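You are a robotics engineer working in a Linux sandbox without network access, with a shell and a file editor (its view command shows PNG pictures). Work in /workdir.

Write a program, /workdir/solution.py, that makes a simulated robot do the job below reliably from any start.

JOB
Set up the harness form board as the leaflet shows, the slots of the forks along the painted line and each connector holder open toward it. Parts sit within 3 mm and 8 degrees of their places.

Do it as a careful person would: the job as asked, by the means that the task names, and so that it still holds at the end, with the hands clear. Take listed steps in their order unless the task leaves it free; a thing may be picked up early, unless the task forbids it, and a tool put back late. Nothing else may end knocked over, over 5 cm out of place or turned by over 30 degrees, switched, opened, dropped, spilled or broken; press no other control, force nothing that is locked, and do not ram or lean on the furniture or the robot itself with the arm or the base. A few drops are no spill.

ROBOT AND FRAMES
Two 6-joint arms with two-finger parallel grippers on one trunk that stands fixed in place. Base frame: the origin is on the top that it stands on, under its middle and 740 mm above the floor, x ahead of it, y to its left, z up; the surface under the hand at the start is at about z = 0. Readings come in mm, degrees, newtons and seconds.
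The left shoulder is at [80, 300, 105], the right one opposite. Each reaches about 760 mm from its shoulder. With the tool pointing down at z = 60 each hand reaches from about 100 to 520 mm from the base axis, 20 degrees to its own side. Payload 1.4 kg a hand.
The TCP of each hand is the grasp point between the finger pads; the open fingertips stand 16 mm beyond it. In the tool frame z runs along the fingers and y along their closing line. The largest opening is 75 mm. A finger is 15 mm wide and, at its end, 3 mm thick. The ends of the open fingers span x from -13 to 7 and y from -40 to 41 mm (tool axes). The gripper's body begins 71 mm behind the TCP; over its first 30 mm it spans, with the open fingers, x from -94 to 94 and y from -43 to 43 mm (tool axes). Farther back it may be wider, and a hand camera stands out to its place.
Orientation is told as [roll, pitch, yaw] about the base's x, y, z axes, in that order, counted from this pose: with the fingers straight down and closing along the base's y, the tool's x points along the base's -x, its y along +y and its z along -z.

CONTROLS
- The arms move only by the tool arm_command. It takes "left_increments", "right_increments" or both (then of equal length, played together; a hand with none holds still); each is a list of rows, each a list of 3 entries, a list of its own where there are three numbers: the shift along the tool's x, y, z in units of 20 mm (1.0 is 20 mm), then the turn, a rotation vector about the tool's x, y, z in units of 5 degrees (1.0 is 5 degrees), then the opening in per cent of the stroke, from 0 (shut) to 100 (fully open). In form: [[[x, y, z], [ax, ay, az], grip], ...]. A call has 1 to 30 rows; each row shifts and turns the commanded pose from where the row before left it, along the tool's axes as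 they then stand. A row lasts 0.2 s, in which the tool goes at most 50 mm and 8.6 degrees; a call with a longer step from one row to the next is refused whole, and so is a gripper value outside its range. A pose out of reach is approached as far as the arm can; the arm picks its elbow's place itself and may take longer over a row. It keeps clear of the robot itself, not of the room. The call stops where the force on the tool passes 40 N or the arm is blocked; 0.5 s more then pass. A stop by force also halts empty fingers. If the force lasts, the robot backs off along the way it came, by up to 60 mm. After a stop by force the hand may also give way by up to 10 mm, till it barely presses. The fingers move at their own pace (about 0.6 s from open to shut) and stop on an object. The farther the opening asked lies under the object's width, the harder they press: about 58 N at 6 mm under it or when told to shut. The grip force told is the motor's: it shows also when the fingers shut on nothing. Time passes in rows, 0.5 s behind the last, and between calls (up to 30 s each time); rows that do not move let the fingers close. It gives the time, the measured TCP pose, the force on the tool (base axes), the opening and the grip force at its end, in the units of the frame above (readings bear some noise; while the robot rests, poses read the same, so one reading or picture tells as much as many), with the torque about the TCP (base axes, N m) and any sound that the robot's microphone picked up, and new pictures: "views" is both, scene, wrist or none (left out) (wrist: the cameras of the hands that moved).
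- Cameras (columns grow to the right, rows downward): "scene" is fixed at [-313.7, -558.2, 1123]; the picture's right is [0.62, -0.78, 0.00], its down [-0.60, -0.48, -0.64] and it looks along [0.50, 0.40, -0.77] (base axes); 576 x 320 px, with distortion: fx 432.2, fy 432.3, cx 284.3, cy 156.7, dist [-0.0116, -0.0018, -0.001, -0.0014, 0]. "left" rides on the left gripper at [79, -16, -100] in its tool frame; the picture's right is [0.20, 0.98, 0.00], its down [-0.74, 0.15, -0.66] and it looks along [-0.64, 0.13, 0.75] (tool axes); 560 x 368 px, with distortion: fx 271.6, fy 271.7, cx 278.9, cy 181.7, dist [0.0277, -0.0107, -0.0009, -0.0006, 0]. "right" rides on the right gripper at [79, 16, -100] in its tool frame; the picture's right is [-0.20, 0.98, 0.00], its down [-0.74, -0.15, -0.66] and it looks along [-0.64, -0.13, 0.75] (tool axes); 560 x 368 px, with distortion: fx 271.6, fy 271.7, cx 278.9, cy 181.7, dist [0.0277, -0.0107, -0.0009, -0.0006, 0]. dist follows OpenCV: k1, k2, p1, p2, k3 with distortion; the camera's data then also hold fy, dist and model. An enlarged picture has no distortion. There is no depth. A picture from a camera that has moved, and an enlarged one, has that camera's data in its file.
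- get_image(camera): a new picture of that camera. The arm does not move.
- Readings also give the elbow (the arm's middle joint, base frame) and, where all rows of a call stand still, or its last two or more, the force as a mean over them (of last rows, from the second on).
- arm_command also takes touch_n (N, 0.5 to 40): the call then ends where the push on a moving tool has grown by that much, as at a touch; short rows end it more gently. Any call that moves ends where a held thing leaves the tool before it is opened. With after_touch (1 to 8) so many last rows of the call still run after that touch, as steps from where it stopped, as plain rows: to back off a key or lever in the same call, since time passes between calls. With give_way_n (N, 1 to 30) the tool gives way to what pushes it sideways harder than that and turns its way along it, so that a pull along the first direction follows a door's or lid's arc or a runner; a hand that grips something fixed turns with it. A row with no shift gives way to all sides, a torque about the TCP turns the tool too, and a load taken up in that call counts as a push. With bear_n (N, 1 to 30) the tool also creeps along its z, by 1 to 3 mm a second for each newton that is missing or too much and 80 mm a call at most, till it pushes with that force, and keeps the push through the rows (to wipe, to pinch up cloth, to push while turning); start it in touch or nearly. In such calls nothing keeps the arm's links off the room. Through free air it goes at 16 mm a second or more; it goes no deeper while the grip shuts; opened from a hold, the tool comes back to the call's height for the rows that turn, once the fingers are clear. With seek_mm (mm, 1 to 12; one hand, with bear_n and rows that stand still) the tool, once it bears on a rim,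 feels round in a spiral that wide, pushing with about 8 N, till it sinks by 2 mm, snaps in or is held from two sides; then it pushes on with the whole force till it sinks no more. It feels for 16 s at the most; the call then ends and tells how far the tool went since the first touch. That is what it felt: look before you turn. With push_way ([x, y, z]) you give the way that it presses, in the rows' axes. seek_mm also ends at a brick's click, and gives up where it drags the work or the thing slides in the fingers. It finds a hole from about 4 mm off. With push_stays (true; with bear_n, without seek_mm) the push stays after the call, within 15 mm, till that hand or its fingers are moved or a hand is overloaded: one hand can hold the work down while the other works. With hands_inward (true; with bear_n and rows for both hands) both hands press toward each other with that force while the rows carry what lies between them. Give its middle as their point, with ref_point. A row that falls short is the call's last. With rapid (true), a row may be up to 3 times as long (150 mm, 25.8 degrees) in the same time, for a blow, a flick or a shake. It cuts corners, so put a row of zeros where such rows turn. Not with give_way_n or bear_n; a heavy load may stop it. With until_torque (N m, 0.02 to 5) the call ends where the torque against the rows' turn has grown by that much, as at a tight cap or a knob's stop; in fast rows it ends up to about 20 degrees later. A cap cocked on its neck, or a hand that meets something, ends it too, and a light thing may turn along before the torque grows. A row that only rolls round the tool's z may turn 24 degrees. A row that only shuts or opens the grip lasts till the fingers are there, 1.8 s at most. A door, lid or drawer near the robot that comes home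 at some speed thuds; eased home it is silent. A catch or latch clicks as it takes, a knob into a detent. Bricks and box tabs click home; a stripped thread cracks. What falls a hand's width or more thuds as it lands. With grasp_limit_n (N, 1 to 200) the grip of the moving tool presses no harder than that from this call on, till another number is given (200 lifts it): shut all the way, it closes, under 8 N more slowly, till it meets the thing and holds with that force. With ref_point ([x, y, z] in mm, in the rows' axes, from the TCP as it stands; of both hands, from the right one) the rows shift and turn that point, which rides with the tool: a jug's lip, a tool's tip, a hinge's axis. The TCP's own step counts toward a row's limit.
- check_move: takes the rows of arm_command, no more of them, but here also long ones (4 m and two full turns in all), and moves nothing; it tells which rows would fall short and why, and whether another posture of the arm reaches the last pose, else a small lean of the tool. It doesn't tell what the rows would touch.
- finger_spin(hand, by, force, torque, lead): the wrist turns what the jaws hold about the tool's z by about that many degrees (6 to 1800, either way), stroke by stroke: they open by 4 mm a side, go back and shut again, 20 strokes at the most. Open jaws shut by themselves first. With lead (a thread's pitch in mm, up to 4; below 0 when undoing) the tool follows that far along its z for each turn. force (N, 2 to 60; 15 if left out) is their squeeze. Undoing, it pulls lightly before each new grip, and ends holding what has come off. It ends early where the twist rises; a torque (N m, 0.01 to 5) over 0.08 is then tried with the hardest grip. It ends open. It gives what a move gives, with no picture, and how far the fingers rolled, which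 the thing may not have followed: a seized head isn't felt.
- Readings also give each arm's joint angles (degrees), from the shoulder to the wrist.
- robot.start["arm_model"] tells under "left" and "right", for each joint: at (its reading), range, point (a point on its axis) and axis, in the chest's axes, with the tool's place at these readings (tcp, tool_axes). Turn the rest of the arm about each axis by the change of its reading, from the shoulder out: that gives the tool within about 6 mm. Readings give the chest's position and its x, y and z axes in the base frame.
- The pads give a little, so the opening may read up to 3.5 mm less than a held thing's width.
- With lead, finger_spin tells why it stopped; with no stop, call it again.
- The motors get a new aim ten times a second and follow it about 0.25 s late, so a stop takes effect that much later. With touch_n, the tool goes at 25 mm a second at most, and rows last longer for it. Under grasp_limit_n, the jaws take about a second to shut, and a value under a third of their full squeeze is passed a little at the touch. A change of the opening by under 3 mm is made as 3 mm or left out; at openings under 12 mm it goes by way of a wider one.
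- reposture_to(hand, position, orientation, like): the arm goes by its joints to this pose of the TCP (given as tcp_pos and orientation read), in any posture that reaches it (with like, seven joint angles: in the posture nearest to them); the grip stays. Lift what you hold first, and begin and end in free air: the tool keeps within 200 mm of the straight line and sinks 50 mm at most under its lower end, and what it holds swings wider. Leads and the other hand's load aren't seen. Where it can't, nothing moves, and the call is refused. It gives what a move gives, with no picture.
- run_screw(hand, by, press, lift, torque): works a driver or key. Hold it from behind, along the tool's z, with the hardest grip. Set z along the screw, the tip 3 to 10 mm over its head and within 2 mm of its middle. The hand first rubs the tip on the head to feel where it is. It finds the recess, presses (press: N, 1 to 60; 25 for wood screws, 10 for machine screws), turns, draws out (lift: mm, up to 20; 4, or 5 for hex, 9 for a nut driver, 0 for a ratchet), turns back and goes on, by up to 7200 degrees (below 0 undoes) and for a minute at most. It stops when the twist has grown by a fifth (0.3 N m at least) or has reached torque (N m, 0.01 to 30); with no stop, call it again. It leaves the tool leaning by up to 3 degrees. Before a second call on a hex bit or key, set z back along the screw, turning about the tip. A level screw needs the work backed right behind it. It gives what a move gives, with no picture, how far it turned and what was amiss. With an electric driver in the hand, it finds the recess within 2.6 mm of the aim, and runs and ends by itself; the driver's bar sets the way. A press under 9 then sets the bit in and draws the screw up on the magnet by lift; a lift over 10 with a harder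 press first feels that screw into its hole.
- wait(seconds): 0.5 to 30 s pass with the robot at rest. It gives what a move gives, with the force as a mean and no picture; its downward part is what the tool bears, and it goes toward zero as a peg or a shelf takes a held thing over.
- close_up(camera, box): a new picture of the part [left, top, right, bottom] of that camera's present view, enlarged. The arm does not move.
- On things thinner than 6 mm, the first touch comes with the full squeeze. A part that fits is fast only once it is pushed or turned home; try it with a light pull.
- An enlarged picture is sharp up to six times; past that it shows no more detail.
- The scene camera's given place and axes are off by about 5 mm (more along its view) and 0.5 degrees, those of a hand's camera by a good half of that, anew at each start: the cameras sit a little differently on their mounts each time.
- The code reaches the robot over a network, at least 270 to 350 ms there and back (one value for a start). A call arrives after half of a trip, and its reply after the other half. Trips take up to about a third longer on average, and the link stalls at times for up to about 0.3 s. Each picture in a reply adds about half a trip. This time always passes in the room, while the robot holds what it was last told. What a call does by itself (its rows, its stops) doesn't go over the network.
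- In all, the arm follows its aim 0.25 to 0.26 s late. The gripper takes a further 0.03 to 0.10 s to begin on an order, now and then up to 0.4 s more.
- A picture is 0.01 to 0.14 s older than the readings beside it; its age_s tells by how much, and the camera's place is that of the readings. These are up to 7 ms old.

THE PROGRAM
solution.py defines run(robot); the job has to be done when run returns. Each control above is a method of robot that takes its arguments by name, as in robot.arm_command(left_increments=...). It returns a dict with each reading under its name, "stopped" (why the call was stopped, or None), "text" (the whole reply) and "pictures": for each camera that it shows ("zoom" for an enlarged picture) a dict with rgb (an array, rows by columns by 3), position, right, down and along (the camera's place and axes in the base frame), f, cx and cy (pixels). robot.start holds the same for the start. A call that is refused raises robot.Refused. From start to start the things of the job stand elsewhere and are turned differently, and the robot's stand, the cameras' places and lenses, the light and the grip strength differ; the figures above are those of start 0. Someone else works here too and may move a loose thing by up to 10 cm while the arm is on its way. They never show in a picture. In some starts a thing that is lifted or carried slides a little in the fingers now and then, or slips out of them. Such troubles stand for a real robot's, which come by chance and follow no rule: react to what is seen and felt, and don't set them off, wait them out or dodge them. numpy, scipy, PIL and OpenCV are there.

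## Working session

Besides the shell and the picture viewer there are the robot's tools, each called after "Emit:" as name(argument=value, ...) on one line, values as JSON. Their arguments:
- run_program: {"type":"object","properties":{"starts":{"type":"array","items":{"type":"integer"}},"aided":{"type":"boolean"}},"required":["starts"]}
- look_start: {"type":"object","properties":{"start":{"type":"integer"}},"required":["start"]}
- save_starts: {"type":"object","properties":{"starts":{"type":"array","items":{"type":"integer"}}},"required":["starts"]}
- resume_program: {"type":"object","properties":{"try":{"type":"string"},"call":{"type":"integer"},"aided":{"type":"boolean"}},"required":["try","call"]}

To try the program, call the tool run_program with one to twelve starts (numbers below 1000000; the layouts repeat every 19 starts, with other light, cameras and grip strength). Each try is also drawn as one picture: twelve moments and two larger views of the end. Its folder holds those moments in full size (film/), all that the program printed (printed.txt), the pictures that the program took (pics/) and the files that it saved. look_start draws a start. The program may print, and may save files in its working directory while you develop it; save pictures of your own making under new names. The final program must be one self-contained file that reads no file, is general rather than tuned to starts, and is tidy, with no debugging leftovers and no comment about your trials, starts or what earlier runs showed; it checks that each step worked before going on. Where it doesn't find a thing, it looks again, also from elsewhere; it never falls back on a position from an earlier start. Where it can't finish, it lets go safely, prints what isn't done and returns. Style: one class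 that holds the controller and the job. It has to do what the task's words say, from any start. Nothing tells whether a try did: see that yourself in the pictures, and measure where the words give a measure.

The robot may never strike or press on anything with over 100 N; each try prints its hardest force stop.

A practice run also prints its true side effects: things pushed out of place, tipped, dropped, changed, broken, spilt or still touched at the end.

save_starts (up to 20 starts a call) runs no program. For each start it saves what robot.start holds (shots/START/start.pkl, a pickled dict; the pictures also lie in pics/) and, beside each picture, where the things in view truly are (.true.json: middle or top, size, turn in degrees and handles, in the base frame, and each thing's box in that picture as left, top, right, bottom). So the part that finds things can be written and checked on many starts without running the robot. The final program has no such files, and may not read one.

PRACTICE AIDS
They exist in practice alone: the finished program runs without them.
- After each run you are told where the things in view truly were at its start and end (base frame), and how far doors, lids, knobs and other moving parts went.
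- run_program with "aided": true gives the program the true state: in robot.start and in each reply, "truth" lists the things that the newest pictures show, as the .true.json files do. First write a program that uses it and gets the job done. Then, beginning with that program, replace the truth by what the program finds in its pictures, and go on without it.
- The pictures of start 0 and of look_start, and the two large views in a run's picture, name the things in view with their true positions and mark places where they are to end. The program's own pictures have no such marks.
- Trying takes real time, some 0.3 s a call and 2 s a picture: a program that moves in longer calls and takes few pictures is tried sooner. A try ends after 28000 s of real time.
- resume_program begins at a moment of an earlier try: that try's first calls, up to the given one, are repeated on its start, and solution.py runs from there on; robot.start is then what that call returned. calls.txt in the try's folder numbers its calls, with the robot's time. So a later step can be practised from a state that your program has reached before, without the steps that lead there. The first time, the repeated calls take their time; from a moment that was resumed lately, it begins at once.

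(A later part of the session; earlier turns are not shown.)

```bash
cd /workdir && cat src/40_parts.py src/45_grips.py
```

```text
# ------------------------------------------------------------------------------------------- the pose of a part

def shortest_turn(a, b):
    """Rotation vectors that take the directions a to b."""
    return unit(np.cross(a, b) + 1e-9 * X) * angle_between(a, b)[..., None]


def attitudes(shape, leaning):
    """Turns that a part may have: at rest on a level top, or leaning in any way."""
    ups = shape.ups
    if leaning:
        rolls = np.arange(0, 360 / len(shape.turns), 22.5)
        ups = np.array([(spin(Z, roll) @ spin(Y, tilt))[:3, 2] for roll in rolls for tilt in range(22, 160, 22)])
    return (spin(Z, np.arange(0, 360, 20 if leaning else 12))[:, None] @ pose(turn=shortest_turn(ups, Z))).reshape(-1, 4, 4)


def gap_under(shape, T, supports):
    """How far parts at T are from touching the nearest of the supports."""
    corners = apply(T, shape.corners)
    return np.min([(box_distance(corners, b) - shape.roundings).min(-1) for b in supports], 0)


def levelled(shape, T):
    """The nearest pose in which the part is at rest on a level top, and the angle to it."""
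    ups = np.vstack([shape.ups, -shape.ups]) @ T[:3, :3].T
    if shape is SHAPES["post"]:
        ups = np.array([T[:3, 2], -T[:3, 2], unit(Z - T[2, 2] * T[:3, 2])])
    turn = shortest_turn(ups[np.argmax(ups[:, 2])], Z)
    return turned_about(apply(T, shape.middle), turn) @ T, norm(turn)


def rough_poses(view, colour, place, supports, leaning):
    """The poses near a place whose silhouettes cover the colour best."""
    shape, eye = SHAPES[KINDS[colour]], view.T[:3, 3]
    turns = attitudes(shape, leaning) @ pose(-shape.middle)
    heights = -(apply(turns, shape.corners)[..., 2] - shape.roundings).min(1)

    def resting(ways):
        low, high = [pose(eye + ways * ((heights + top - eye[2]) / ways[..., 2])[:, None]) @ turns for top in (0, BOARD_TOP)]
        return np.where((gap_under(shape, low, supports) < -9)[:, None, None], high, low)

    seen = apply(inv(view.T), place)
    shrink = 0.75 * seen[2] / view.f
    middle = pixels(view, seen)
    small = Record(f=view.f * shrink, centre=(view.centre - middle) * shrink + 30, size=np.array([61, 61]))
    uv = middle + np.stack(np.meshgrid(*[np.arange(-48, 49)] * 2), -1) / shrink
    tint = sample(cv2.blur(view.tints[colour], (3, 3)), uv) * in_picture(view, uv)
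    tint *= (sample(view.depth, uv, cv2.INTER_NEAREST) > seen[2]) * np.where((sample(view.clutter, uv) > 0) & (tint > 0), 0.3, 1)
    scores, shifts = [], []
    for C in inv(view.T) @ resting(place - eye):
        template = silhouette(small, shape.pieces, C).astype(np.float32)
        _, score, _, shift = cv2.minMaxLoc(cv2.matchTemplate(tint, template, cv2.TM_CCORR))
        scores.append(score)
        shifts.append(shift)
    return resting(rays(view, middle + (np.array(shifts) - 18) / shrink))[np.argsort(scores)[::-1]]


def pose_difference(shape, A, B):
    """The shift and the least turn between poses of a part."""
    shift = norm(apply(A, shape.middle) - apply(B, shape.middle), axis=-1)
    return shift, np.min([norm(twist(inv(A) @ B @ turn)[..., 3:], axis=-1) for turn in shape.turns], 0)


def refined(view, colour, T, spread, frame=None, reaches=(16, 11, 8, 5, 4, 4)):
    """A part's pose fitted to a picture, with the doubt that is left."""
    shape = SHAPES[KINDS[colour]]
    frame = pose(apply(T, shape.middle)) if frame is None else frame
    fit = align(view, T, outline_matcher(view, shape.pieces, colour), reaches, frame, spread)
    area, shading = misfit(view, colour, fit.T)
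    return Record(T=fit.T, view=view, doubt=4 * area + (1 - fit.share) + 0.4 * shading, terms=(area, fit.share, shading))


def alike(shape, A, B):
    shift, turn = pose_difference(shape, A, B)
    return (shift < 12) & (turn < 15)


def peg_turned(view, T, earlier):
    """A post's pose, turned about its axis till its square peg fits the picture; if that is hidden, as earlier."""
    shape, step = SHAPES["post"], 0.3
    grid = np.array(list(product(*[np.arange(-11, 11, step)] * 2, [0])))
    uv = pixels(view, apply(inv(view.T) @ T, 7 * Z) + grid)
    eye, ways = apply(inv(T), view.T[:3, 3]), rays(view, uv) @ T[:3, :3]
    front = np.minimum(faces_hit([cylinder(11.2, (15, 19))] + shape.pieces[2:], eye, ways)[1], sample(view.depth, uv))
    shown = in_picture(view, uv) & (faces_hit([cylinder(7.3, (0, 16))], eye, ways)[1] < front)
    tint, shade = sample(view.tints["yellow"], uv[shown]), np.log(sample(view.rgb, uv[shown])[:, 0] + 8)
    turns = spin(Z, np.arange(-44, 46, 2))
    costs = 0.02 * pose_difference(shape, T @ turns, earlier)[1]
    for i, R in enumerate(turns[:, :3, :3] if (tint > 0).sum() > 10 else ()):
        faces = faces_hit(shape.pieces[:1], eye @ R, ways[shown] @ R)[0]
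        costs[i] += step ** 2 * (0.3 * (tint > 0).sum() * unevenness(faces[tint > 0], shade[tint > 0]) - tint[faces != 0].sum())
    return T @ turns[np.argmin(costs)]


def likeliest(part, fits):
    """The best of the fits, with its lead over all unlike ones; the lead that the part's last pose had counts on."""
    poses = np.array([fit.T for fit in fits])
    doubts = np.array([fit.doubt for fit in fits]) - part.lead * alike(part.shape, poses, part.T)
    best = fits[np.argmin(doubts)]
    rivals = doubts[~alike(part.shape, poses, best.T)]
    best.lead = np.min(rivals - doubts.min(), initial=min(CLEAR_LEAD, FAIR_FIT - best.doubt))
    if KINDS[part.colour] == "post":
        best.T = peg_turned(best.view, best.T, part.T)
    return best


def identify(view, part, place, supports):
    """The likeliest pose of a part that shows near a place."""
    shape, fits = part.shape, []

    def consider(T, picture=view):
        fit = refined(picture, part.colour, T, [4, 4, 4, 6, 6, 8])
        gap = gap_under(shape, fit.T, supports) / (1.5 + 0.01 * norm(place - view.T[:3, 3]))
        fit.doubt += min(0.1 * gap ** 2, 1) * (not in_hole(fit.T)) + 0.1 * min(levelled(shape, fit.T)[1] / 10, 1) ** 2
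        fit.doubt += 0.15 * (fit.T[2, 2] < -0.9)
        fits.append(fit)
        fits.sort(key=lambda f: f.doubt)

    def quarter_turns(T):
        return T @ spin(Z, np.arange(4) * 90 / len(shape.turns))

    seats = SEATS[norm(apply(SEATS, shape.middle) - place, axis=1) < 25]
    for T in [part.T, *seats[:4 // len(shape.turns)]]:
        consider(T)
    for leaning, count in ((False, 10), (True, 30)):
        tried = []
        for T in rough_poses(view, part.colour, place, supports, leaning):
            if not tried or pose_difference(shape, np.array(tried), T)[1].min() > 15:
                tried.append(T)
                consider(T)
            if len(tried) == count:
                break
        for T in [*quarter_turns(fits[0].T), *quarter_turns(fits[0].T @ turned_about(shape.middle, 180 * X))]:
            consider(T)
        for guess in (fits[0].T, part.T) if fits[0].doubt > CLEAR_FIT else ():
            faded = with_faded_shades(view, part.colour, guess)
            for T in quarter_turns(guess):
                consider(T, faded)
        if fits[0].doubt < CLEAR_FIT:
            break
    return likeliest(part, fits)


def in_hole(T):
    """Whether the peg of a part at T is well inside one of the board's holes."""
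    return T[2, 2] > 0.98 and norm((SEATS[:, :3, 3] + 2 * Z - T[:3, 3]) / (5, 5, 8), axis=1).min() < 1


def seat_near(shape, T):
    """The seat in which a part seen at T is home, or None."""
    shift, turn = pose_difference(shape, SEATS, T)
    best = np.argmin(shift + turn / 10)
    return SEATS[best] if shift[best] < 4.5 and T[2, 2] > 0.99 else None


def at_rest(shape, T, eye, supports):
    """A pose seen from eye, put right by what bears the part: a hole or a level top."""
    level, angle = levelled(shape, T)
    if seat_near(shape, T) is not None:
        return seat_near(shape, T)
    T = level if angle < 4 else T
    way = unit(apply(T, shape.middle) - eye)
    return pose(way * np.clip(gap_under(shape, T, supports) / abs(way[2]), -4, 4)) @ T


def held_pose(view, part, tool):
    """The likeliest pose of a part in the fingers, between which it may have slid or turned."""
    kind, expected = KINDS[part.colour], tool @ part.in_hand
    frame = tool @ spin(Y, np.degrees(np.arctan2(part.in_hand[0, 2], part.in_hand[2, 2])))
    spread = [1, 0.4, 1, 1.2, 2, 8] if kind == "post" else [1, 0.3, 1, 0.3, 1.2, 0.3]
    fits = []

    def consider(guess, picture=view):
        for T in guess @ spin(Z, np.arange(0, 360, 90 if kind == "holder" else 360)):
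            fit = refined(picture, part.colour, T, spread, frame)
            fit.doubt += 0.01 * (angle_between(fit.T[:3, 2], expected[:3, 2]) + pose_difference(part.shape, fit.T, expected)[0])
            fits.append(fit)
        fits.sort(key=lambda f: f.doubt)

    consider(expected, with_faded_shades(view, part.colour, expected, dark=True))
    consider(expected, with_faded_shades(view, part.colour, expected))
    for slips in ([], product((-6, 0, 6), (0, 7), (-18, 0, 18))):
        for x, z, lean in slips:
            consider(tool @ pose((x, 0, z), lean * Y) @ part.in_hand)
        consider(fits[0].T, with_faded_shades(view, part.colour, fits[0].T))
        if fits[0].doubt < CLEAR_FIT:
            break
    return likeliest(part, fits)
# ------------------------------------------------------------------------------------------------------- grips

# For each kind of part: turns of the closing line about the part's axis, heights on that axis at which the pads
# may pinch, the range of the tool's lean from that axis, the width between the pads, and a cost for a poorer hold.
GRIPS = {
    "holder": [((0, 180), (33,), (-180, 170), 30, 0), ((90, 270), (23, 27), (-180, 170), 32, 12)],
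    "fork": [((0, 180), (28, 42), (-180, 170), 26, 0), ((90, 270), (26,), (-180, 170), 16, 4)],
    "post": [(range(0, 360, 30), (58,), (-65, 50), 20.8, 0), (range(0, 360, 30), (33,), (40, 50), 14, 0),
             ((0, 180), (39,), (60, 70), 14, 0), ((0, 180), (45,), (80, 110), 14, 0),
             ((0, 180), (29,), (-110, -90), 14, 0), (range(0, 360, 30), (41,), (-140, -130), 14, 0)],
}
# Leans at which the camera sees a held part from its end or cannot see a post's peg, and costs for them.
BLIND_LEANS = {"holder": ((10, 25, 50, 65), (0, 8, 8, 0)), "fork": ((5, 25, 50, 65), (0, 15, 15, 0)),
               "post": ((-20, -10, 0, 10, 100, 120), (0, 4, 25, 120, 120, 0))}


def grips(part):
    """The ways to hold a part: the tool's poses in the part's frame, the widths between the pads, and costs."""
    up = part.T[2, :3]
    level = np.degrees(np.arctan2(up[1], up[0])) if KINDS[part.colour] == "post" and abs(up[2]) < 0.95 else 0
    turn, height, lean, depth, width, cost = np.transpose([
        (turn + level, height, lean, depth, width, cost)
        for turns, heights, leans, width, cost in GRIPS[KINDS[part.colour]]
        for turn, height, lean, depth in product(turns, heights, range(leans[0], leans[1] + 1, 5), (1.5, 5, 11))])
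    tools = (pose(np.outer(height, Z), np.outer(turn, Z)) @ spin(Y, lean + 180) @ pose(np.outer(depth - FINGERTIP, Z)))
    return tools, width, cost + 0.8 * (11 - depth)


def blind_costs(part, tools):
    """Costs for aiming the part at a hole when it is held in these ways."""
    return np.interp(np.degrees(np.arctan2(tools[:, 2, 0], -tools[:, 2, 2])), *BLIND_LEANS[KINDS[part.colour]])


def cheapest_legs(costs, finals):
    """The cheapest chain of up to four legs from spot 0 to one of the spots 1 to finals.

    costs[spot, arm, grip] is the price of taking or leaving the part there. Gives the sum and (arm, grip, spot) legs.
    """
    flat = costs.reshape(len(costs), -1)
    left = np.full(len(flat), np.inf)
    left[1:finals + 1] = 0
    for _ in range(4):
        left = np.minimum(left, (flat + (flat + left[:, None]).min(0)).min(1))
    legs, spot = [], 0
    while 0 < left[spot] < np.inf:
        way = np.argmin(flat[spot] + (flat + left[:, None]).min(0))
        spot = np.argmin(flat[:, way] + left)
        legs.append((*np.unravel_index(way, costs.shape[1:]), spot))
    return left[0], legs
```

```bash
cd /workdir && sed -n 1,330p src/50_job.py
```

```text
# ----------------------------------------------------------------------------------------------------- the job

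@contextmanager
def reported(consequence):
    """Prints a mishap or a refusal by the robot and lets the work go on."""
    try:
        yield
    except Exception as mishap:
        print(f"{consequence}: {mishap}")


class FormBoardJob:
    """Finds the board and the parts with the hand cameras and sets the parts, checking each step."""

    def __init__(self, robot):
        self.robot = robot
        self.random = np.random.default_rng(0)
        self.base = np.array([-320.0, 0, 0])
        self.arms = [Record(name=name, side=side, errors=np.zeros((5, 6)), drift=np.eye(4), sightings=[],
                            casts=[], grip=NARROW, ordered=100, held=None)
                     for name, side in (("left", 1), ("right", -1))]
        self.note(robot.start)
        for arm in self.arms:
            arm.mount = self.camera_mount(arm, robot.start["pictures"][arm.name])
            arm.balls = gripper_balls(arm.mount[:3, 3])
        self.table = box(pose(-100 * Z), (2000, 2000, 100))
        self.board = box(pose(BOARD_TOP / 2 * Z), BOARD_HALF)
        self.blocks, self.parts, self.suspects = [], [], []
        self.leaflet = self.leaflet_box(pose((140, 0, 0)), 350)
        self.ground = np.stack(np.meshgrid(np.arange(-350, 400, 2.0), np.arange(-700, 700, 2.0), [0]), -1)[:, :, 0]
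        self.maps = {name: np.zeros(self.ground.shape[:2], np.float32) for name in ("white", "wood")}
        self.cells = np.array(list(product(range(-330, 341, 20), range(-550, 551, 20), [0])), float)
        self.unseen = np.ones(len(self.cells))

    # --------------------------------------------------------------------------------------------- the arms

    def note(self, reply):
        for arm in self.arms:
            if arm.name + "_tcp_pos" in reply:
                arm.q = joint_angles(arm.side, pose((-60, -300 * arm.side, 0)) @ read_tool(reply, arm.name))
                arm.opening = reply[arm.name + "_opening"]
                arm.force = np.array(reply[arm.name + "_wrist_force"])
        return reply

    def other(self, arm):
        return self.arms[arm is self.arms[0]]

    def tool(self, arm, q=None):
        """Where the tool truly is at these joint readings, or at the present ones."""
        return true_frames(arm.side, arm.q if q is None else q, self.base, arm.errors)[6]

    def foot(self, arm):
        return foot_pose(arm.side, self.base, arm.errors)

    def joints(self, arm, T):
        """The joint readings at which the tool truly is at T, and how far they are from a limit."""
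        true = joint_angles(arm.side, inv(self.foot(arm)) @ T)
        q = true - joint_errors(arm.side, true - arm.errors[0], arm.errors)
        return q, self.margin(true, q)

    @staticmethod
    def margin(true, q):
        """How far the joints are from their limits and the elbow from being straight."""
        return np.minimum(joint_margin(q), np.minimum(true[..., 2], q[..., 2]) - ELBOW_BEND - 10)

    def supports(self):
        return [self.table, self.board] + self.blocks

    @staticmethod
    def leaflet_box(edge, half_width):
        """The leaflet, leaning back from its lower edge."""
        return box(edge @ spin(Y, 28) @ pose((40, 0, 150)), (42, half_width, 158))

    def trunk_boxes(self):
        """The robot's mast and the feet of its arms."""
        base = pose((*self.base[:2], 0), self.base[2] * Z)
        return [box(base @ pose(middle), half) for middle, half in TRUNK]

    def robot_boxes(self, arm, whole=False):
        """The robot's trunk and the other arm, which is parked while this one works; with whole also this one."""
        boxes = self.trunk_boxes()
        for each in self.arms:
            frames = true_frames(each.side, each.q if each is arm else PARKED, self.base, each.errors)
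            if whole or each is not arm:
                boxes += [box(frames[1] @ pose((0, 0, 140)), (38, 45, 170)),
                          box(frames[2] @ pose((-30, 0, 125)), (70, 48, 170))]
            if each is not arm:
                boxes += [box(frames[3] @ pose((-38, 0, 40)), (78, 45, 80)),
                          box(frames[6] @ pose((0, 0, -62)), (100, 66, 80))]
        return boxes

    def surroundings(self):
        """The leaflet, and the bounds of the work place: the walls and the neighbouring station."""
        return [self.leaflet, box(pose((510, 0, 0)), (100, 2000, 1000)), box(pose((0, 685, 0)), (2000, 100, 1000)),
                box(pose((-45, -600, 0)), (85, 102, 45)), box(pose((0, -900, 0)), (400, 290, 70)),
                box(pose((320, -860, 0)), (200, 320, 280))]

    def part_boxes(self, but=None):
        return ([box(p.T @ pose(p.shape.middle), p.shape.half) for p in self.parts if p is not but]
                + [box(pose(s.place), (20, 20, 40)) for s in self.suspects])

    def clearance(self, arm, q, opening=None, but=None):
        """The room around the arm and what it holds at each row of joint readings, and its lowest height."""
        frames = true_frames(arm.side, q, self.base, arm.errors)
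        opening = np.reshape(max(arm.grip, arm.opening) if opening is None else opening, (-1, 1, 1))
        centres = [apply(frames[6], arm.balls[:, :3] + opening / 2 * arm.balls[:, 4:] * Y)]
        radii = [arm.balls[:, 3]]
        for link, centre, radius in LINK_BALLS:
            centres.append(apply(frames[link], [centre]))
            radii.append([radius])
        if arm.held and but is None:
            shape, but = arm.held.shape, arm.held
            centres.append(apply(frames[6] @ arm.held.in_hand, np.outer([6, 27, 2 * shape.half[2] - 12], Z)))
            radii.append([7] + [norm(shape.half[:2])] * 2)
        centres, radii = np.concatenate(centres, 1).astype(np.float32), np.concatenate(radii)
        middle = apply(frames[6], (0, 0, -60))
        room = np.full(len(centres), 60.0)
        for b in self.supports() + self.surroundings() + self.robot_boxes(arm) + self.part_boxes(but):
            near = box_distance(middle, b) < (260 if b.half.max() < 40 else 2000)
            if near.any():
                room[near] = np.minimum(room[near], (box_distance(centres[near], b) - radii).min(1))
        return room, (centres[..., 2] - radii).min(1)

    def raised(self, arm, T, shift):
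        """Joint readings for the tool shifted from T, turned no more than the joints need, best outward; or None."""
        outward = -spin(Z, self.base[2] - arm.side * self.joints(arm, T)[0][0])[:3, 1]
        ways = unit(np.array(list(product((-1, 0, 1), repeat=3)))) @ [outward, np.cross(Z, outward), T[:3, 2]]
        for turns in (np.outer(np.arange(0, 45, 1.5), outward), np.vstack([n * ways for n in range(3, 25, 3)])):
            q, margin = self.joints(arm, pose(shift) @ turned_about(T[:3, 3], turns) @ T)
            if (margin > 1.5).any():
                return q[np.argmax(margin > 1.5)]
        return None

    def between(self, arm, a, b, step):
        """Joint readings after a up to b, with the tool moving at most step mm or a fifth as many degrees each."""
        tools = link_frames(arm.side, np.linspace(a, b, 9))[6]
        moves = twist(inv(tools[:-1]) @ tools[1:])
        length = 8 * max(norm(moves[:, :3], axis=1).max(), 5 * norm(moves[:, 3:], axis=1).max())
        return np.linspace(a, b, int(length / step) + 2)[1:]

    def find_way(self, arm, goal, detours=0):
        """Joint readings to pass on a clear way to the goal, high above loose things where it can; or None."""
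        nodes = [arm.q, goal]
        for q in (arm.q, goal):
            T = self.tool(arm, q)
            up = max(125 - T[2, 3], 25) * Z
            inward = -spin(Z, self.base[2] - arm.side * q[0])[:3, 0]
            nodes += [self.raised(arm, T, up + more) for more in (0, 40 * Z, 80 * inward, -60 * inward)]
            nodes += [np.r_[q[0], -15, 100, 80, 90, q[5]], np.r_[q[0], PARKED[1:]], np.r_[PARKED[:5], q[5]]]
            if detours:
                near = q + self.random.normal(size=(400, 6)) * (12, 12, 12, 12, 12, 30)
                room, height = self.clearance(arm, near)
                nodes += list(near[(room > 15) & (height > 40) & (self.margin(near, near) > 3)][:detours])
        nodes = [q for q in nodes if q is not None]
        ends = self.clearance(arm, np.array(nodes[:2]))[0]
        queue, done = [(0.0, True, [0])], set()
        while queue:
            cost, checked, way = heapq.heappop(queue)
            if way[-1] in done:
                continue
            if not checked:
                room, height = self.clearance(arm, self.between(arm, nodes[way[-2]], nodes[way[-1]], 15))
                if room.min() > min([10] + [ends[i] - 1.5 for i in way[-2:] if i < 2]):
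                    risk = 2 * np.maximum(25 - room, 0).sum() + 1.5 * np.maximum(80 - height, 0).sum()
                    heapq.heappush(queue, (cost + risk, True, way))
            elif way[-1] == 1:
                return [nodes[i] for i in way[1:]]
            else:
                done.add(way[-1])
                for i in set(range(len(nodes))) - done:
                    length = norm((nodes[i] - nodes[way[-1]]) * (6, 6, 5, 4, 4, 2))
                    heapq.heappush(queue, (cost + length + 20, False, way + [i]))
        return None if detours else self.find_way(arm, goal, 10)

    def rows(self, arm, path):
        """The rows that take the tool from where it is read through these joint readings."""
        tools = link_frames(arm.side, np.vstack([arm.q, path]))[6]
        return [[(move[:3] / 20).tolist(), (move[3:] / 5).tolist(), 100 * arm.grip / STROKE]
                for move in twist(inv(tools[:-1]) @ tools[1:])]

    def send(self, arm, rows, **options):
        """Plays rows; tells whether they ran to their end, and raises if the held part is gone."""
        for first in range(0, len(rows), 30):
            reply = self.note(self.robot.arm_command(**{arm.name + "_increments": rows[first:first + 30]}, **options))
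            arm.ordered = rows[first:first + 30][-1][2]
            if arm.held and arm.opening < 6:
                part, arm.held, arm.grip = arm.held, None, NARROW
                part.T = pose(apply(self.tool(arm) @ part.in_hand, part.shape.middle) * (1, 1, 0))
                self.lose(part)
                raise RuntimeError("a part slipped out of the fingers")
            if reply["stopped"] or "out of reach" in reply["text"]:
                return False
        return True

    def follow(self, arm, way, step=36):
        """Goes through joint readings, starting and ending gently; the fingers keep still for half the way."""
        path = np.vstack([arm.q] + [self.between(arm, a, b, step) for a, b in zip([arm.q] + way, way)])
        path = np.vstack([(2 * path[0] + path[1]) / 3, path[1:-1], (path[-2] + 3 * path[-1]) / 4, path[-1]])
        rows = self.rows(arm, path)
        for row in rows[:len(rows) // 2]:
            row[2] = arm.ordered
        return self.send(arm, rows)

    def allowed(self, arm, way):
        """Whether the robot says that it can go through these joint readings."""
        count = 30 // len(way)
        path = np.vstack([np.linspace(a, b, count + 1)[1:] for a, b in zip([arm.q] + way, way)])
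        try:
            reply = self.robot.check_move(**{arm.name + "_increments": self.rows(arm, path)})
        except self.robot.Refused:
            return False
        return "short" not in reply["text"]

    def travel(self, arm, goal, then=()):
        """Takes the arm to the goal, if there is a way and the robot could then go on as given."""
        way = self.find_way(arm, goal)
        return (way is not None and (goal is PARKED or self.park(self.other(arm)))
                and self.allowed(arm, way + list(then)) and self.follow(arm, way))

    def park(self, arm):
        """Folds the arm up out of the way, rising out of a tight place first if need be."""
        for _ in range(4):
            if abs(arm.q - PARKED).max() < 8 or self.travel(arm, PARKED):
                return True
            self.rise(arm, self.place_of(arm), 30)
        return False

    # -------------------------------------------------------------------------------------------- calibration

    @staticmethod
    def camera_mount(arm, picture):
        """The camera's pose in the tool frame, corrected by where the fingers appear."""
        camera = pose(picture["position"])
        camera[:3, :3] = Rotation.from_matrix(np.transpose([picture[k] for k in ("right", "down", "along")])).as_matrix()
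        mount = inv(pose((60, 300 * arm.side, 0)) @ link_frames(arm.side, arm.q)[6]) @ camera
        view = make_view(picture, mount)
        view.tints = {"dark": np.clip((4.45 - np.log(view.rgb[..., 0] + 8)) / 0.3, -1, 1)}
        view.depth = np.full(view.size[::-1], 1000, np.float32)
        match = outline_matcher(view, gripper_pieces(arm.opening, 3), "dark")
        fits = [align(view, pose(shift), match, (14, 10, 6, 4, 3, 3), mount, [6, 6, 6, 0.3, 0.3, 0.3])
                for shift in 4 * np.array([0 * X, X, -X, Y, -Y, Z, -Z])]
        return inv(max(fits, key=lambda fit: fit.hits).T) @ mount

    def sight_board(self, arm, view, learn=True):
        """Measures the camera's pose against the board, if enough of it shows, and learns from that."""
        match, frame = board_matcher(view), self.tool(arm, view.q)
        loose = len(arm.sightings) < 3
        best = None
        for attempt in range(60 if loose else 1):
            jolt = frame @ untwist(min(attempt, 1) * self.random.normal(size=6) * (14, 14, 8, 2, 2, 2)) @ inv(frame)
            reaches = (30, 20, 12, 8, 5, 3, 3) if loose else (8, 5, 3, 3)
            fit = align(view, jolt, match, reaches, frame, [20, 20, 20, 5, 5, 5])
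            if best is None or fit.hits * fit.share > best.hits * best.share:
                best = fit
            if best.share > 0.8:
                break
        if best.hits < (200 if loose else 60) or best.share < 0.6:
            return
        if learn:
            covariance = inv(best.information + 1e-3 * np.eye(6)) + np.diag([0.4, 0.4, 0.4, 0.1, 0.1, 0.1]) ** 2
            arm.sightings.append(Record(q=view.q, inverse=inv(frame) @ best.T, weight=inv(np.linalg.cholesky(covariance))))
            self.calibrate()
        view.T = self.camera(arm, view.q)
        view.T = inv(align(view, np.eye(4), match, (5, 3, 3), frame, [1.5, 1.5, 1.5, 0.4, 0.4, 0.4]).T) @ view.T

    def calibrate(self):
        """Fits the robot's place and the errors of both arms to all sightings of the board."""
        def misses(x):
            found = [x[3:], 1e-3 * (x[:3] - self.base)]
            for arm, errors in zip(self.arms, x[3:].reshape(2, 5, 6) * ERROR_SPREAD):
                if arm.sightings:
                    q, inverse, weight = [np.array([vars(s)[k] for s in arm.sightings]) for k in ("q", "inverse", "weight")]
                    miss = weight @ twist(inverse @ true_frames(arm.side, q, x[:3], errors)[6] @ untwist(errors[4]))[..., None]
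                    found.append(miss.ravel())
            return np.concatenate(found)

        start = np.r_[self.base, np.ravel([arm.errors / ERROR_SPREAD for arm in self.arms])]
        x = least_squares(misses, start, loss="soft_l1", f_scale=3, x_scale="jac", max_nfev=12, ftol=1e-3).x
        self.base = x[:3]
        for arm, errors in zip(self.arms, x[3:].reshape(2, 5, 6) * ERROR_SPREAD):
            arm.errors = errors

    def camera(self, arm, q):
        return self.tool(arm, q) @ untwist(arm.errors[4]) @ arm.mount

    def find_board(self):
        """Looks over the table from above each arm's foot till the board is found."""
        for arm in self.arms:
            self.follow(arm, [PARKED])
        views = []
        for headings in ((-5, 40), (-35, 18, 60), (5, 30)):
            for arm in self.arms:
                for heading in headings:
                    self.follow(arm, [np.array([heading, -18, 100, 86, 90, 0.0])])
                    views.append((arm, self.picture(arm)))
                    self.chart(views[-1][1])
                self.follow(arm, [PARKED])
            place, score = self.find_rectangle("white", BOARD_HALF, 30, np.zeros(3), (150, 520), range(-30, 31, 3))
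            if score > 0.15:
                self.base = twist(inv(place) @ pose((*self.base[:2], 0), self.base[2] * Z))[[0, 1, 5]]
                for chart in self.maps.values():
                    chart[:] = 0
                for arm, view in sorted(views, key=lambda pair: abs(self.tool(pair[0], pair[1].q)[1, 3])):
                    view.T = self.camera(arm, view.q)
                    self.sight_board(arm, view)
                if any(arm.sightings for arm in self.arms):
                    return views
        raise RuntimeError("the board was not found")

    def learn_arms(self):
        """Looks at the board from varied postures till the errors of both arms are known."""
        views = self.find_board()
        rim = BOARD_EDGES[0][::8]
        for arm in sorted(self.arms, key=lambda a: -len(a.sightings)):
            def worth(q, cameras):
                known = np.array([s.q for s in arm.sightings] + [arm.q])
                novelty = norm((q[:, None] - known) * (1, 1, 1, 1, 1, 0.5), axis=2).min(1)
                return 150 * self.in_sight(cameras, rim).mean(1) + np.minimum(novelty, 70)

            for _ in range(9):
                if len(arm.sightings) >= 6:
                    break
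                if self.go_looking(arm, rim, (230, 380), worth, 55 if len(arm.sightings) < 2 else 30):
                    views.append((arm, self.picture(arm)))
                    self.sight_board(arm, views[-1][1])
                    if len(arm.sightings) > 3:
                        self.take_in(arm, views[-1][1])
        for arm, view in views:
            view.T = self.camera(arm, view.q)
            self.chart(view)
```

```bash
cd /workdir && sed -n 331,620p src/50_job.py
```

```text
        self.place_furniture()

    # ------------------------------------------------------------------------------------------------ looking

    def picture(self, arm):
        """A new view from the arm's camera, brought to one brightness and to one colour of the table."""
        reply = self.note(self.robot.get_image(camera=arm.name))
        view = self.view_of(arm, reply["pictures"][arm.name], self.camera(arm, arm.q))
        view.rgb *= 130 / np.median(view.rgb[..., 0][view.gripper == 0])
        table = tints(view.rgb)["table"] > -0.9
        if table.mean() > 0.1:
            arm.casts.append(np.median(view.rgb[table] / (view.rgb[table][:, :1] + 1e-3), 0) / TABLE_COLOUR)
        view.rgb /= np.median(arm.casts or [1], 0)
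        view.tints = tints(view.rgb)
        return view

    @staticmethod
    def view_of(arm, picture, T):
        view = make_view(picture, T)
        view.q, (view.gripper, view.gripper_depth) = arm.q, gripper_depth(view, arm.mount, arm.opening)
        return view

    def mark_known(self, arm, view, but=None):
        """Notes for each pixel how far off the first known thing is, and whether colours there may mislead."""
        ways = rays(view, coarse_grid(view))
        eye = view.T[:3, 3]
        plain = ray_range(eye, ways, self.supports())
        busy = ray_range(eye, ways, self.surroundings() + self.robot_boxes(arm, whole=True), 2)
        view.ground = full_size(view, np.minimum(plain, 2000))
        view.depth = np.minimum(full_size(view, np.minimum(plain, busy).clip(0, 2000)), view.gripper_depth)
        view.clutter = np.maximum(full_size(view, busy < plain + 1), view.gripper)
        for part in self.parts:
            depth = apply(inv(view.T), self.middle(part))[2]
            if part is not but and depth > 50:
                covered = silhouette(view, part.shape.pieces, inv(view.T) @ part.T, 2) > 0
                view.depth[covered] = np.minimum(view.depth[covered], depth)
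                if but is not None and but.colour == part.colour:
                    view.clutter[covered] = 1

    def close_up(self, arm, view, place, but=None):
        """An enlarged picture around a place in the arm's present view; None if the place is outside it."""
        seen = apply(inv(view.T), place)
        uv = pixels(view, seen)
        if seen[2] < 40 or not in_picture(view, uv):
            return None
        half = view.size / 2 * np.clip(90 * view.f * norm(seen) / seen[2] ** 2 / view.size[1], 1 / 6, 0.8)
        uv = np.clip(uv, half, view.size - half)
        left, top, right, bottom = np.r_[uv - half, uv + half].round().astype(int).tolist()
        reply = self.robot.close_up(camera=arm.name, box=[left, top, right, bottom])
        near = self.view_of(arm, reply["pictures"]["zoom"], view.T)
        near.rgb *= np.divide(cv2.mean(view.rgb[top:bottom, left:right])[:3], cv2.mean(near.rgb)[:3])
        near.tints = tints(near.rgb)
        self.mark_known(arm, near, but)
        return near

    def look(self, arm, but=None, learn=True):
        view = self.picture(arm)
        self.sight_board(arm, view, learn)
        arm.drift = self.camera(arm, view.q) @ inv(view.T)
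        if arm.held:
            arm.held.T = view.T @ inv(arm.mount) @ arm.held.in_hand
        self.take_in(arm, view, but)
        return view

    def chart(self, view):
        """Enters in the maps where the picture shows white and wooden things on the table."""
        points = [apply(inv(view.T), self.ground + height * Z) for height in (0, BOARD_TOP)]
        low, high = [pixels(view, p) for p in points]
        weight = 0.6 * np.clip(2 - norm(points[0], axis=2) / 350, 0, 1) * (points[1][..., 2] > 40)
        for uv in (low, high):
            weight *= in_picture(view, uv) & (sample(view.gripper, uv) == 0)
        table, white, wood = [np.maximum(view.tints[name], 0) for name in ("table", "white", "wood")]
        for name, value in (("white", sample(white - table - wood, low)),
                            ("wood", np.minimum(sample(wood - table - white, low), sample(wood - table - white, high)))):
            self.maps[name] += weight * abs(value) * (np.sign(value) - self.maps[name])

    def find_rectangle(self, name, half, rim, middle, reach, turns, open_behind=False):
        """The pose within reach of middle at which a rectangle fits one of the maps best, and how well."""
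        size = int(norm(np.add(half[:2], rim)) / 2) + 1
        around = 2.0 * np.stack(np.meshgrid(*[np.arange(-size, size + 1)] * 2, [0]), -1)[:, :, 0]
        span = np.array(reach) // 2
        chart = cv2.getRectSubPix(np.pad(np.tanh(3 * self.maps[name]), 1), 2 * (span + size) + 1,
                                  (middle - self.ground[0, 0])[:2] / 2 + 1)
        best = None, -np.inf
        for turn in turns:
            local = apply(spin(Z, -turn), around)[..., :2]
            beyond = (abs(local) - half[:2]).max(-1)
            template = np.clip(-beyond, -1, 1) * (abs(beyond) < rim) * ~(open_behind & (local[..., 0] > 0))
            _, score, _, at = cv2.minMaxLoc(cv2.matchTemplate(chart, template.astype(np.float32), cv2.TM_CCORR))
            if score / abs(template).sum() > best[1]:
                best = pose(middle + np.r_[2 * (at - span), 0], turn * Z), score / abs(template).sum()
        return best

    def place_furniture(self):
        """Finds the leaflet and the two peg blocks in the maps."""
        place, score = self.find_rectangle("white", (40, 210), 20, 240 * X, (160, 200), range(-24, 25, 2), True)
        if score > 0.3:
            self.leaflet = self.leaflet_box(place @ pose(-40 * X), 222)
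        self.blocks = []
        for side in (-1, 1):
            place, score = self.find_rectangle("wood", BLOCK_HALF, 30, 320 * side * Y, (160, 160), range(-90, 90, 6))
            turns = twist(place)[5] + np.arange(-5, 6)
            place, score = self.find_rectangle("wood", BLOCK_HALF, 10, place[:3, 3], (16, 16), turns)
            if score > 0.15:
                self.blocks.append(box(place @ pose(BOARD_TOP / 2 * Z), BLOCK_HALF))

    def take_in(self, arm, view, but=None):
        """Brings the maps and the lists of parts and suspects up to date with a picture, all but one part."""
        self.chart(view)
        self.mark_known(arm, view)
        explained = {colour: view.gripper.copy() for colour in KINDS}
        for part in list(self.parts):
            C = inv(view.T) @ part.T
            middle = apply(C, part.shape.middle)
            if middle[2] < 50:
                continue
            covered = silhouette(view, part.shape.pieces, C) > 0
            shown = covered & (view.depth > middle[2] - 20)
            around = silhouette(view, part.shape.pieces, C, 3 + 0.015 * middle[2])
            if part is not but and in_picture(view, pixels(view, middle), 20) and shown.sum() > 0.7 * covered.sum():
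                if (view.tints[part.colour][around > view.gripper] > 0).sum() > 0.45 * shown.sum():
                    part.seen = view
                elif norm(middle) < 450:
                    if not self.examine(arm, view, part):
                        self.lose(part)
                        continue
                    around = silhouette(view, part.shape.pieces, inv(view.T) @ part.T, 5)
            explained[part.colour] |= around
        found = [(colour, *blob) for colour in KINDS for blob in self.blobs(view, colour, explained[colour])]
        earlier = self.suspects
        self.suspects = [s for s in earlier if not self.shows(view, s.place[None] * (1, 1, 0))[0]]
        for colour, place, whole in found:
            if but is None or but.colour != colour or norm(self.middle(but) - place) > 45:
                self.register(arm, view, colour, place, whole, earlier)
        self.unseen[self.shows(view, self.cells)] *= 0.1

    @staticmethod
    def shows(view, places):
        """Whether a part at each of these places on the table would show whole and near."""
        offsets = np.array([(0, 0, 60), (25, 0, 25), (-25, 0, 25), (0, 25, 25), (0, -25, 25)])
        points = apply(inv(view.T), places + offsets[:, None])
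        return (visible(view, points * 0.9) & (norm(points, axis=2) < 480)).all(0)

    def blobs(self, view, colour, explained):
        """The places of patches of a colour that may be parts, and whether each shows whole and near."""
        mask = ((view.tints[colour] > 0) & (explained == 0)).astype(np.uint8)
        free = mask * (view.clutter == 0)
        width = cv2.distanceTransform(free, cv2.DIST_L2, 3) * view.ground / view.f
        count, labels = cv2.connectedComponents(free)
        for label in np.unique(labels[width > (10 if colour == "black" else 5)]):
            patch = (labels == label).astype(np.uint8)
            uv = np.argwhere(patch)[:, ::-1].astype(float)
            way, depth = rays(view, uv.mean(0)), np.median(view.ground[patch > 0])
            place = view.T[:3, 3] + way * (depth + 22 / min(way[2], -0.2))
            area = len(uv) * (depth / view.f) ** 2 / norm(way)
            if 150 < area < 8000 and norm(self.cells - place, axis=1).min() < 55:
                cut = (cv2.dilate(patch, np.ones((5, 5))) & view.gripper).any() or not in_picture(view, uv).all()
                yield place, not cut and norm(place - view.T[:3, 3]) < 480

    def register(self, arm, view, colour, place, whole, earlier):
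        """Enters a patch of colour as a part if its pose can be made out, else as a suspect."""
        def same(suspect):
            return suspect.colour == colour and norm(suspect.place - place) < 70

        looks = max([s.looks for s in earlier if same(s)] + [[]], key=len)
        self.suspects = [s for s in self.suspects if not same(s)]
        shape = SHAPES[KINDS[colour]]
        part = Record(colour=colour, shape=shape, T=pose(place - shape.middle), lead=0, seen=view)
        if not (whole and self.examine(arm, view, part)):
            self.suspects.append(Record(colour=colour, place=place, looks=looks))
            return
        twins = [p for p in self.parts if p.colour == colour and p is not arm.held]
        if twins:
            gaps = np.array([norm(self.middle(p) - self.middle(part)) for p in twins])
            if gaps.min() < 15:
                self.forget(twins[np.argmin(gaps)])
            elif colour not in self.missing():
                self.lose(twins[np.argmin(gaps + [500 * (p.seen is view or self.is_home(p)) for p in twins])])
        self.parts.append(part)

    def examine(self, arm, view, part):
        """Finds the part's pose anew in an enlarged picture; tells whether that worked."""
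        near = self.close_up(arm, view, self.middle(part), part)
        if near is None:
            return False
        fit = identify(near, part, self.middle(part), self.supports())
        if fit.doubt < FAIR_FIT:
            part.T, part.lead = at_rest(part.shape, fit.T, view.T[:3, 3], self.supports()), fit.lead
        return fit.doubt < FAIR_FIT

    def forget(self, part):
        self.parts = [p for p in self.parts if p is not part]

    def lose(self, part):
        """Strikes a part off the list and marks the table around its last place as unseen."""
        self.forget(part)
        self.suspects.append(Record(colour=part.colour, place=self.middle(part), looks=[]))
        self.unseen[norm(self.cells - self.middle(part), axis=1) < 140] = 5

    @staticmethod
    def middle(part):
        return apply(part.T, part.shape.middle)

    @staticmethod
    def in_sight(cameras, points):
        """For each camera pose, which points lie in the part of its picture that the shut fingers leave free."""
        x, y, z = np.moveaxis(apply(inv(cameras), points), -1, 0)
        return (abs(x) < 0.95 * z - 40) & (y > 35 - 0.65 * z) & (y < np.minimum(1.7 * abs(x) - 0.2 * z, 0.38 * z) - 30)

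    def go_looking(self, arm, targets, distances, worth, room=20):
        """Takes the arm to the posture worth most among many from which its camera sees one of the targets."""
        count, arm.grip = 6000, NARROW
        heading, tilt, roll, distance, aside = self.random.uniform(
            (0, 0, 0, distances[0], -22), (360, 55, 360, distances[1], 22), (count, 5)).T
        cameras = (pose(targets[self.random.integers(len(targets), size=count)]) @ spin(Z, heading) @ spin(Y, 180 - tilt)
                   @ pose(np.outer(-distance, Z), np.outer(roll, Z)) @ spin(Y, aside) @ spin(X, -22))
        q, margin = self.joints(arm, cameras @ inv(arm.mount))
        usable = (margin > 3) & (abs(q[:, 0]) < 115) & (abs(q[:, 4] - 90) < 55) & (q[:, 1] > -50)
        q, cameras = q[usable], cameras[usable]
        if not len(q):
            return False
        value = worth(q, cameras)
        order = np.argsort(0.15 * norm((q - arm.q) * (1, 1, 1, 1, 1, 0.7), axis=1) - value)[:300]
        free, height = self.clearance(arm, q[order])
        order = order[(free > room) & (height > 65 + room) & (value[order] > 0)]
        return any(self.travel(arm, goal) for goal in q[order[:8]])

    def unhidden(self, arm, cameras, points):
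        """For each camera pose, which points are in sight, near enough and not behind anything."""
        ways = points - cameras[:, None, :3, 3]
        shown = self.in_sight(cameras, points) & (norm(ways, axis=2) < 440)
        eyes = np.broadcast_to(cameras[:, None, :3, 3], ways.shape)
        shown[shown] = ray_range(eyes[shown], ways[shown], [self.leaflet] + self.robot_boxes(arm)) > 0.99
        return shown

    def nearest_arms(self, place):
        return sorted(self.arms, key=lambda arm: norm(self.tool(arm, PARKED)[:2, 3] - place[:2]))

    def look_at(self, place, looks):
        """Brings a camera to see a place from a new side, which joins the looks; gives the arm, or None."""
        points = place + 15 * np.array([X, -X, Y, -Y, Z])
        for arm in self.nearest_arms(place):
            def worth(q, cameras):
                ways = cameras[:, :3, 3] - place
                novelty = np.min([angle_between(unit(ways), way) for way in looks + [Z]], 0)
                plain = ray_range(place, -unit(ways), [self.leaflet] + self.robot_boxes(arm), 20) > 80
                return self.unhidden(arm, cameras, points).all(1) * (100 + np.minimum(novelty, 40) + 40 * plain
                                                                     - 0.15 * norm(ways, axis=1))

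            if self.go_looking(arm, place[None], (170, 400), worth):
                looks.append(unit(self.camera(arm, arm.q)[:3, 3] - place))
                return arm
        looks.append(Z)
        return None

    def missing(self):
        """The colours of which fewer parts are known than the leaflet calls for."""
        return {colour for colour in GOALS if sum(p.colour == colour for p in self.parts) < len(GOALS[colour])}

    def survey(self, patience):
        """Searches the table till all parts are known or so many looks are spent, the places not yet seen first."""
        likely = np.where((abs(self.cells[:, :2]) < (270, 480)).all(1), 1, 0.15)
        for b in self.trunk_boxes() + self.surroundings():
            likely *= box_distance(self.cells + 10 * Z, b) > 10
        likely *= ray_range(self.cells, np.tile(Z, (len(self.cells), 1)), [self.leaflet]) > 1000
        arm = max(self.arms, key=lambda a: abs(a.q - PARKED).max())
        for _ in range(patience):
            if not self.missing():
                break
            doubtful = [s for s in self.suspects if s.colour in self.missing() and len(s.looks) < 4]
            mine = [s for s in doubtful if self.nearest_arms(s.place)[0] is arm]
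            own = arm.side * (self.cells[:, 1] - self.base[1]) > 0
            weight = self.unseen * likely
            if mine:
                suspect = min(mine, key=lambda s: len(s.looks))
                looker = self.look_at(suspect.place, suspect.looks)
                if looker:
                    self.look(looker)
            elif weight[own].sum() < (0.5 if doubtful else 0.25) * weight.sum():
                arm = self.other(arm)
            else:
                chosen = self.random.choice(len(weight), 150, p=weight / weight.sum())
                targets = self.cells[chosen] + 25 * Z
                if self.go_looking(arm, targets, (240, 400), lambda q, c: 4.0 * self.unhidden(arm, c, targets).sum(1)):
                    view = self.look(arm)
                    self.unseen[self.unhidden(arm, view.T[None], self.cells + 25 * Z)[0]] *= 0.5
                else:
                    self.unseen[own] *= 0.5
        self.place_furniture()
```

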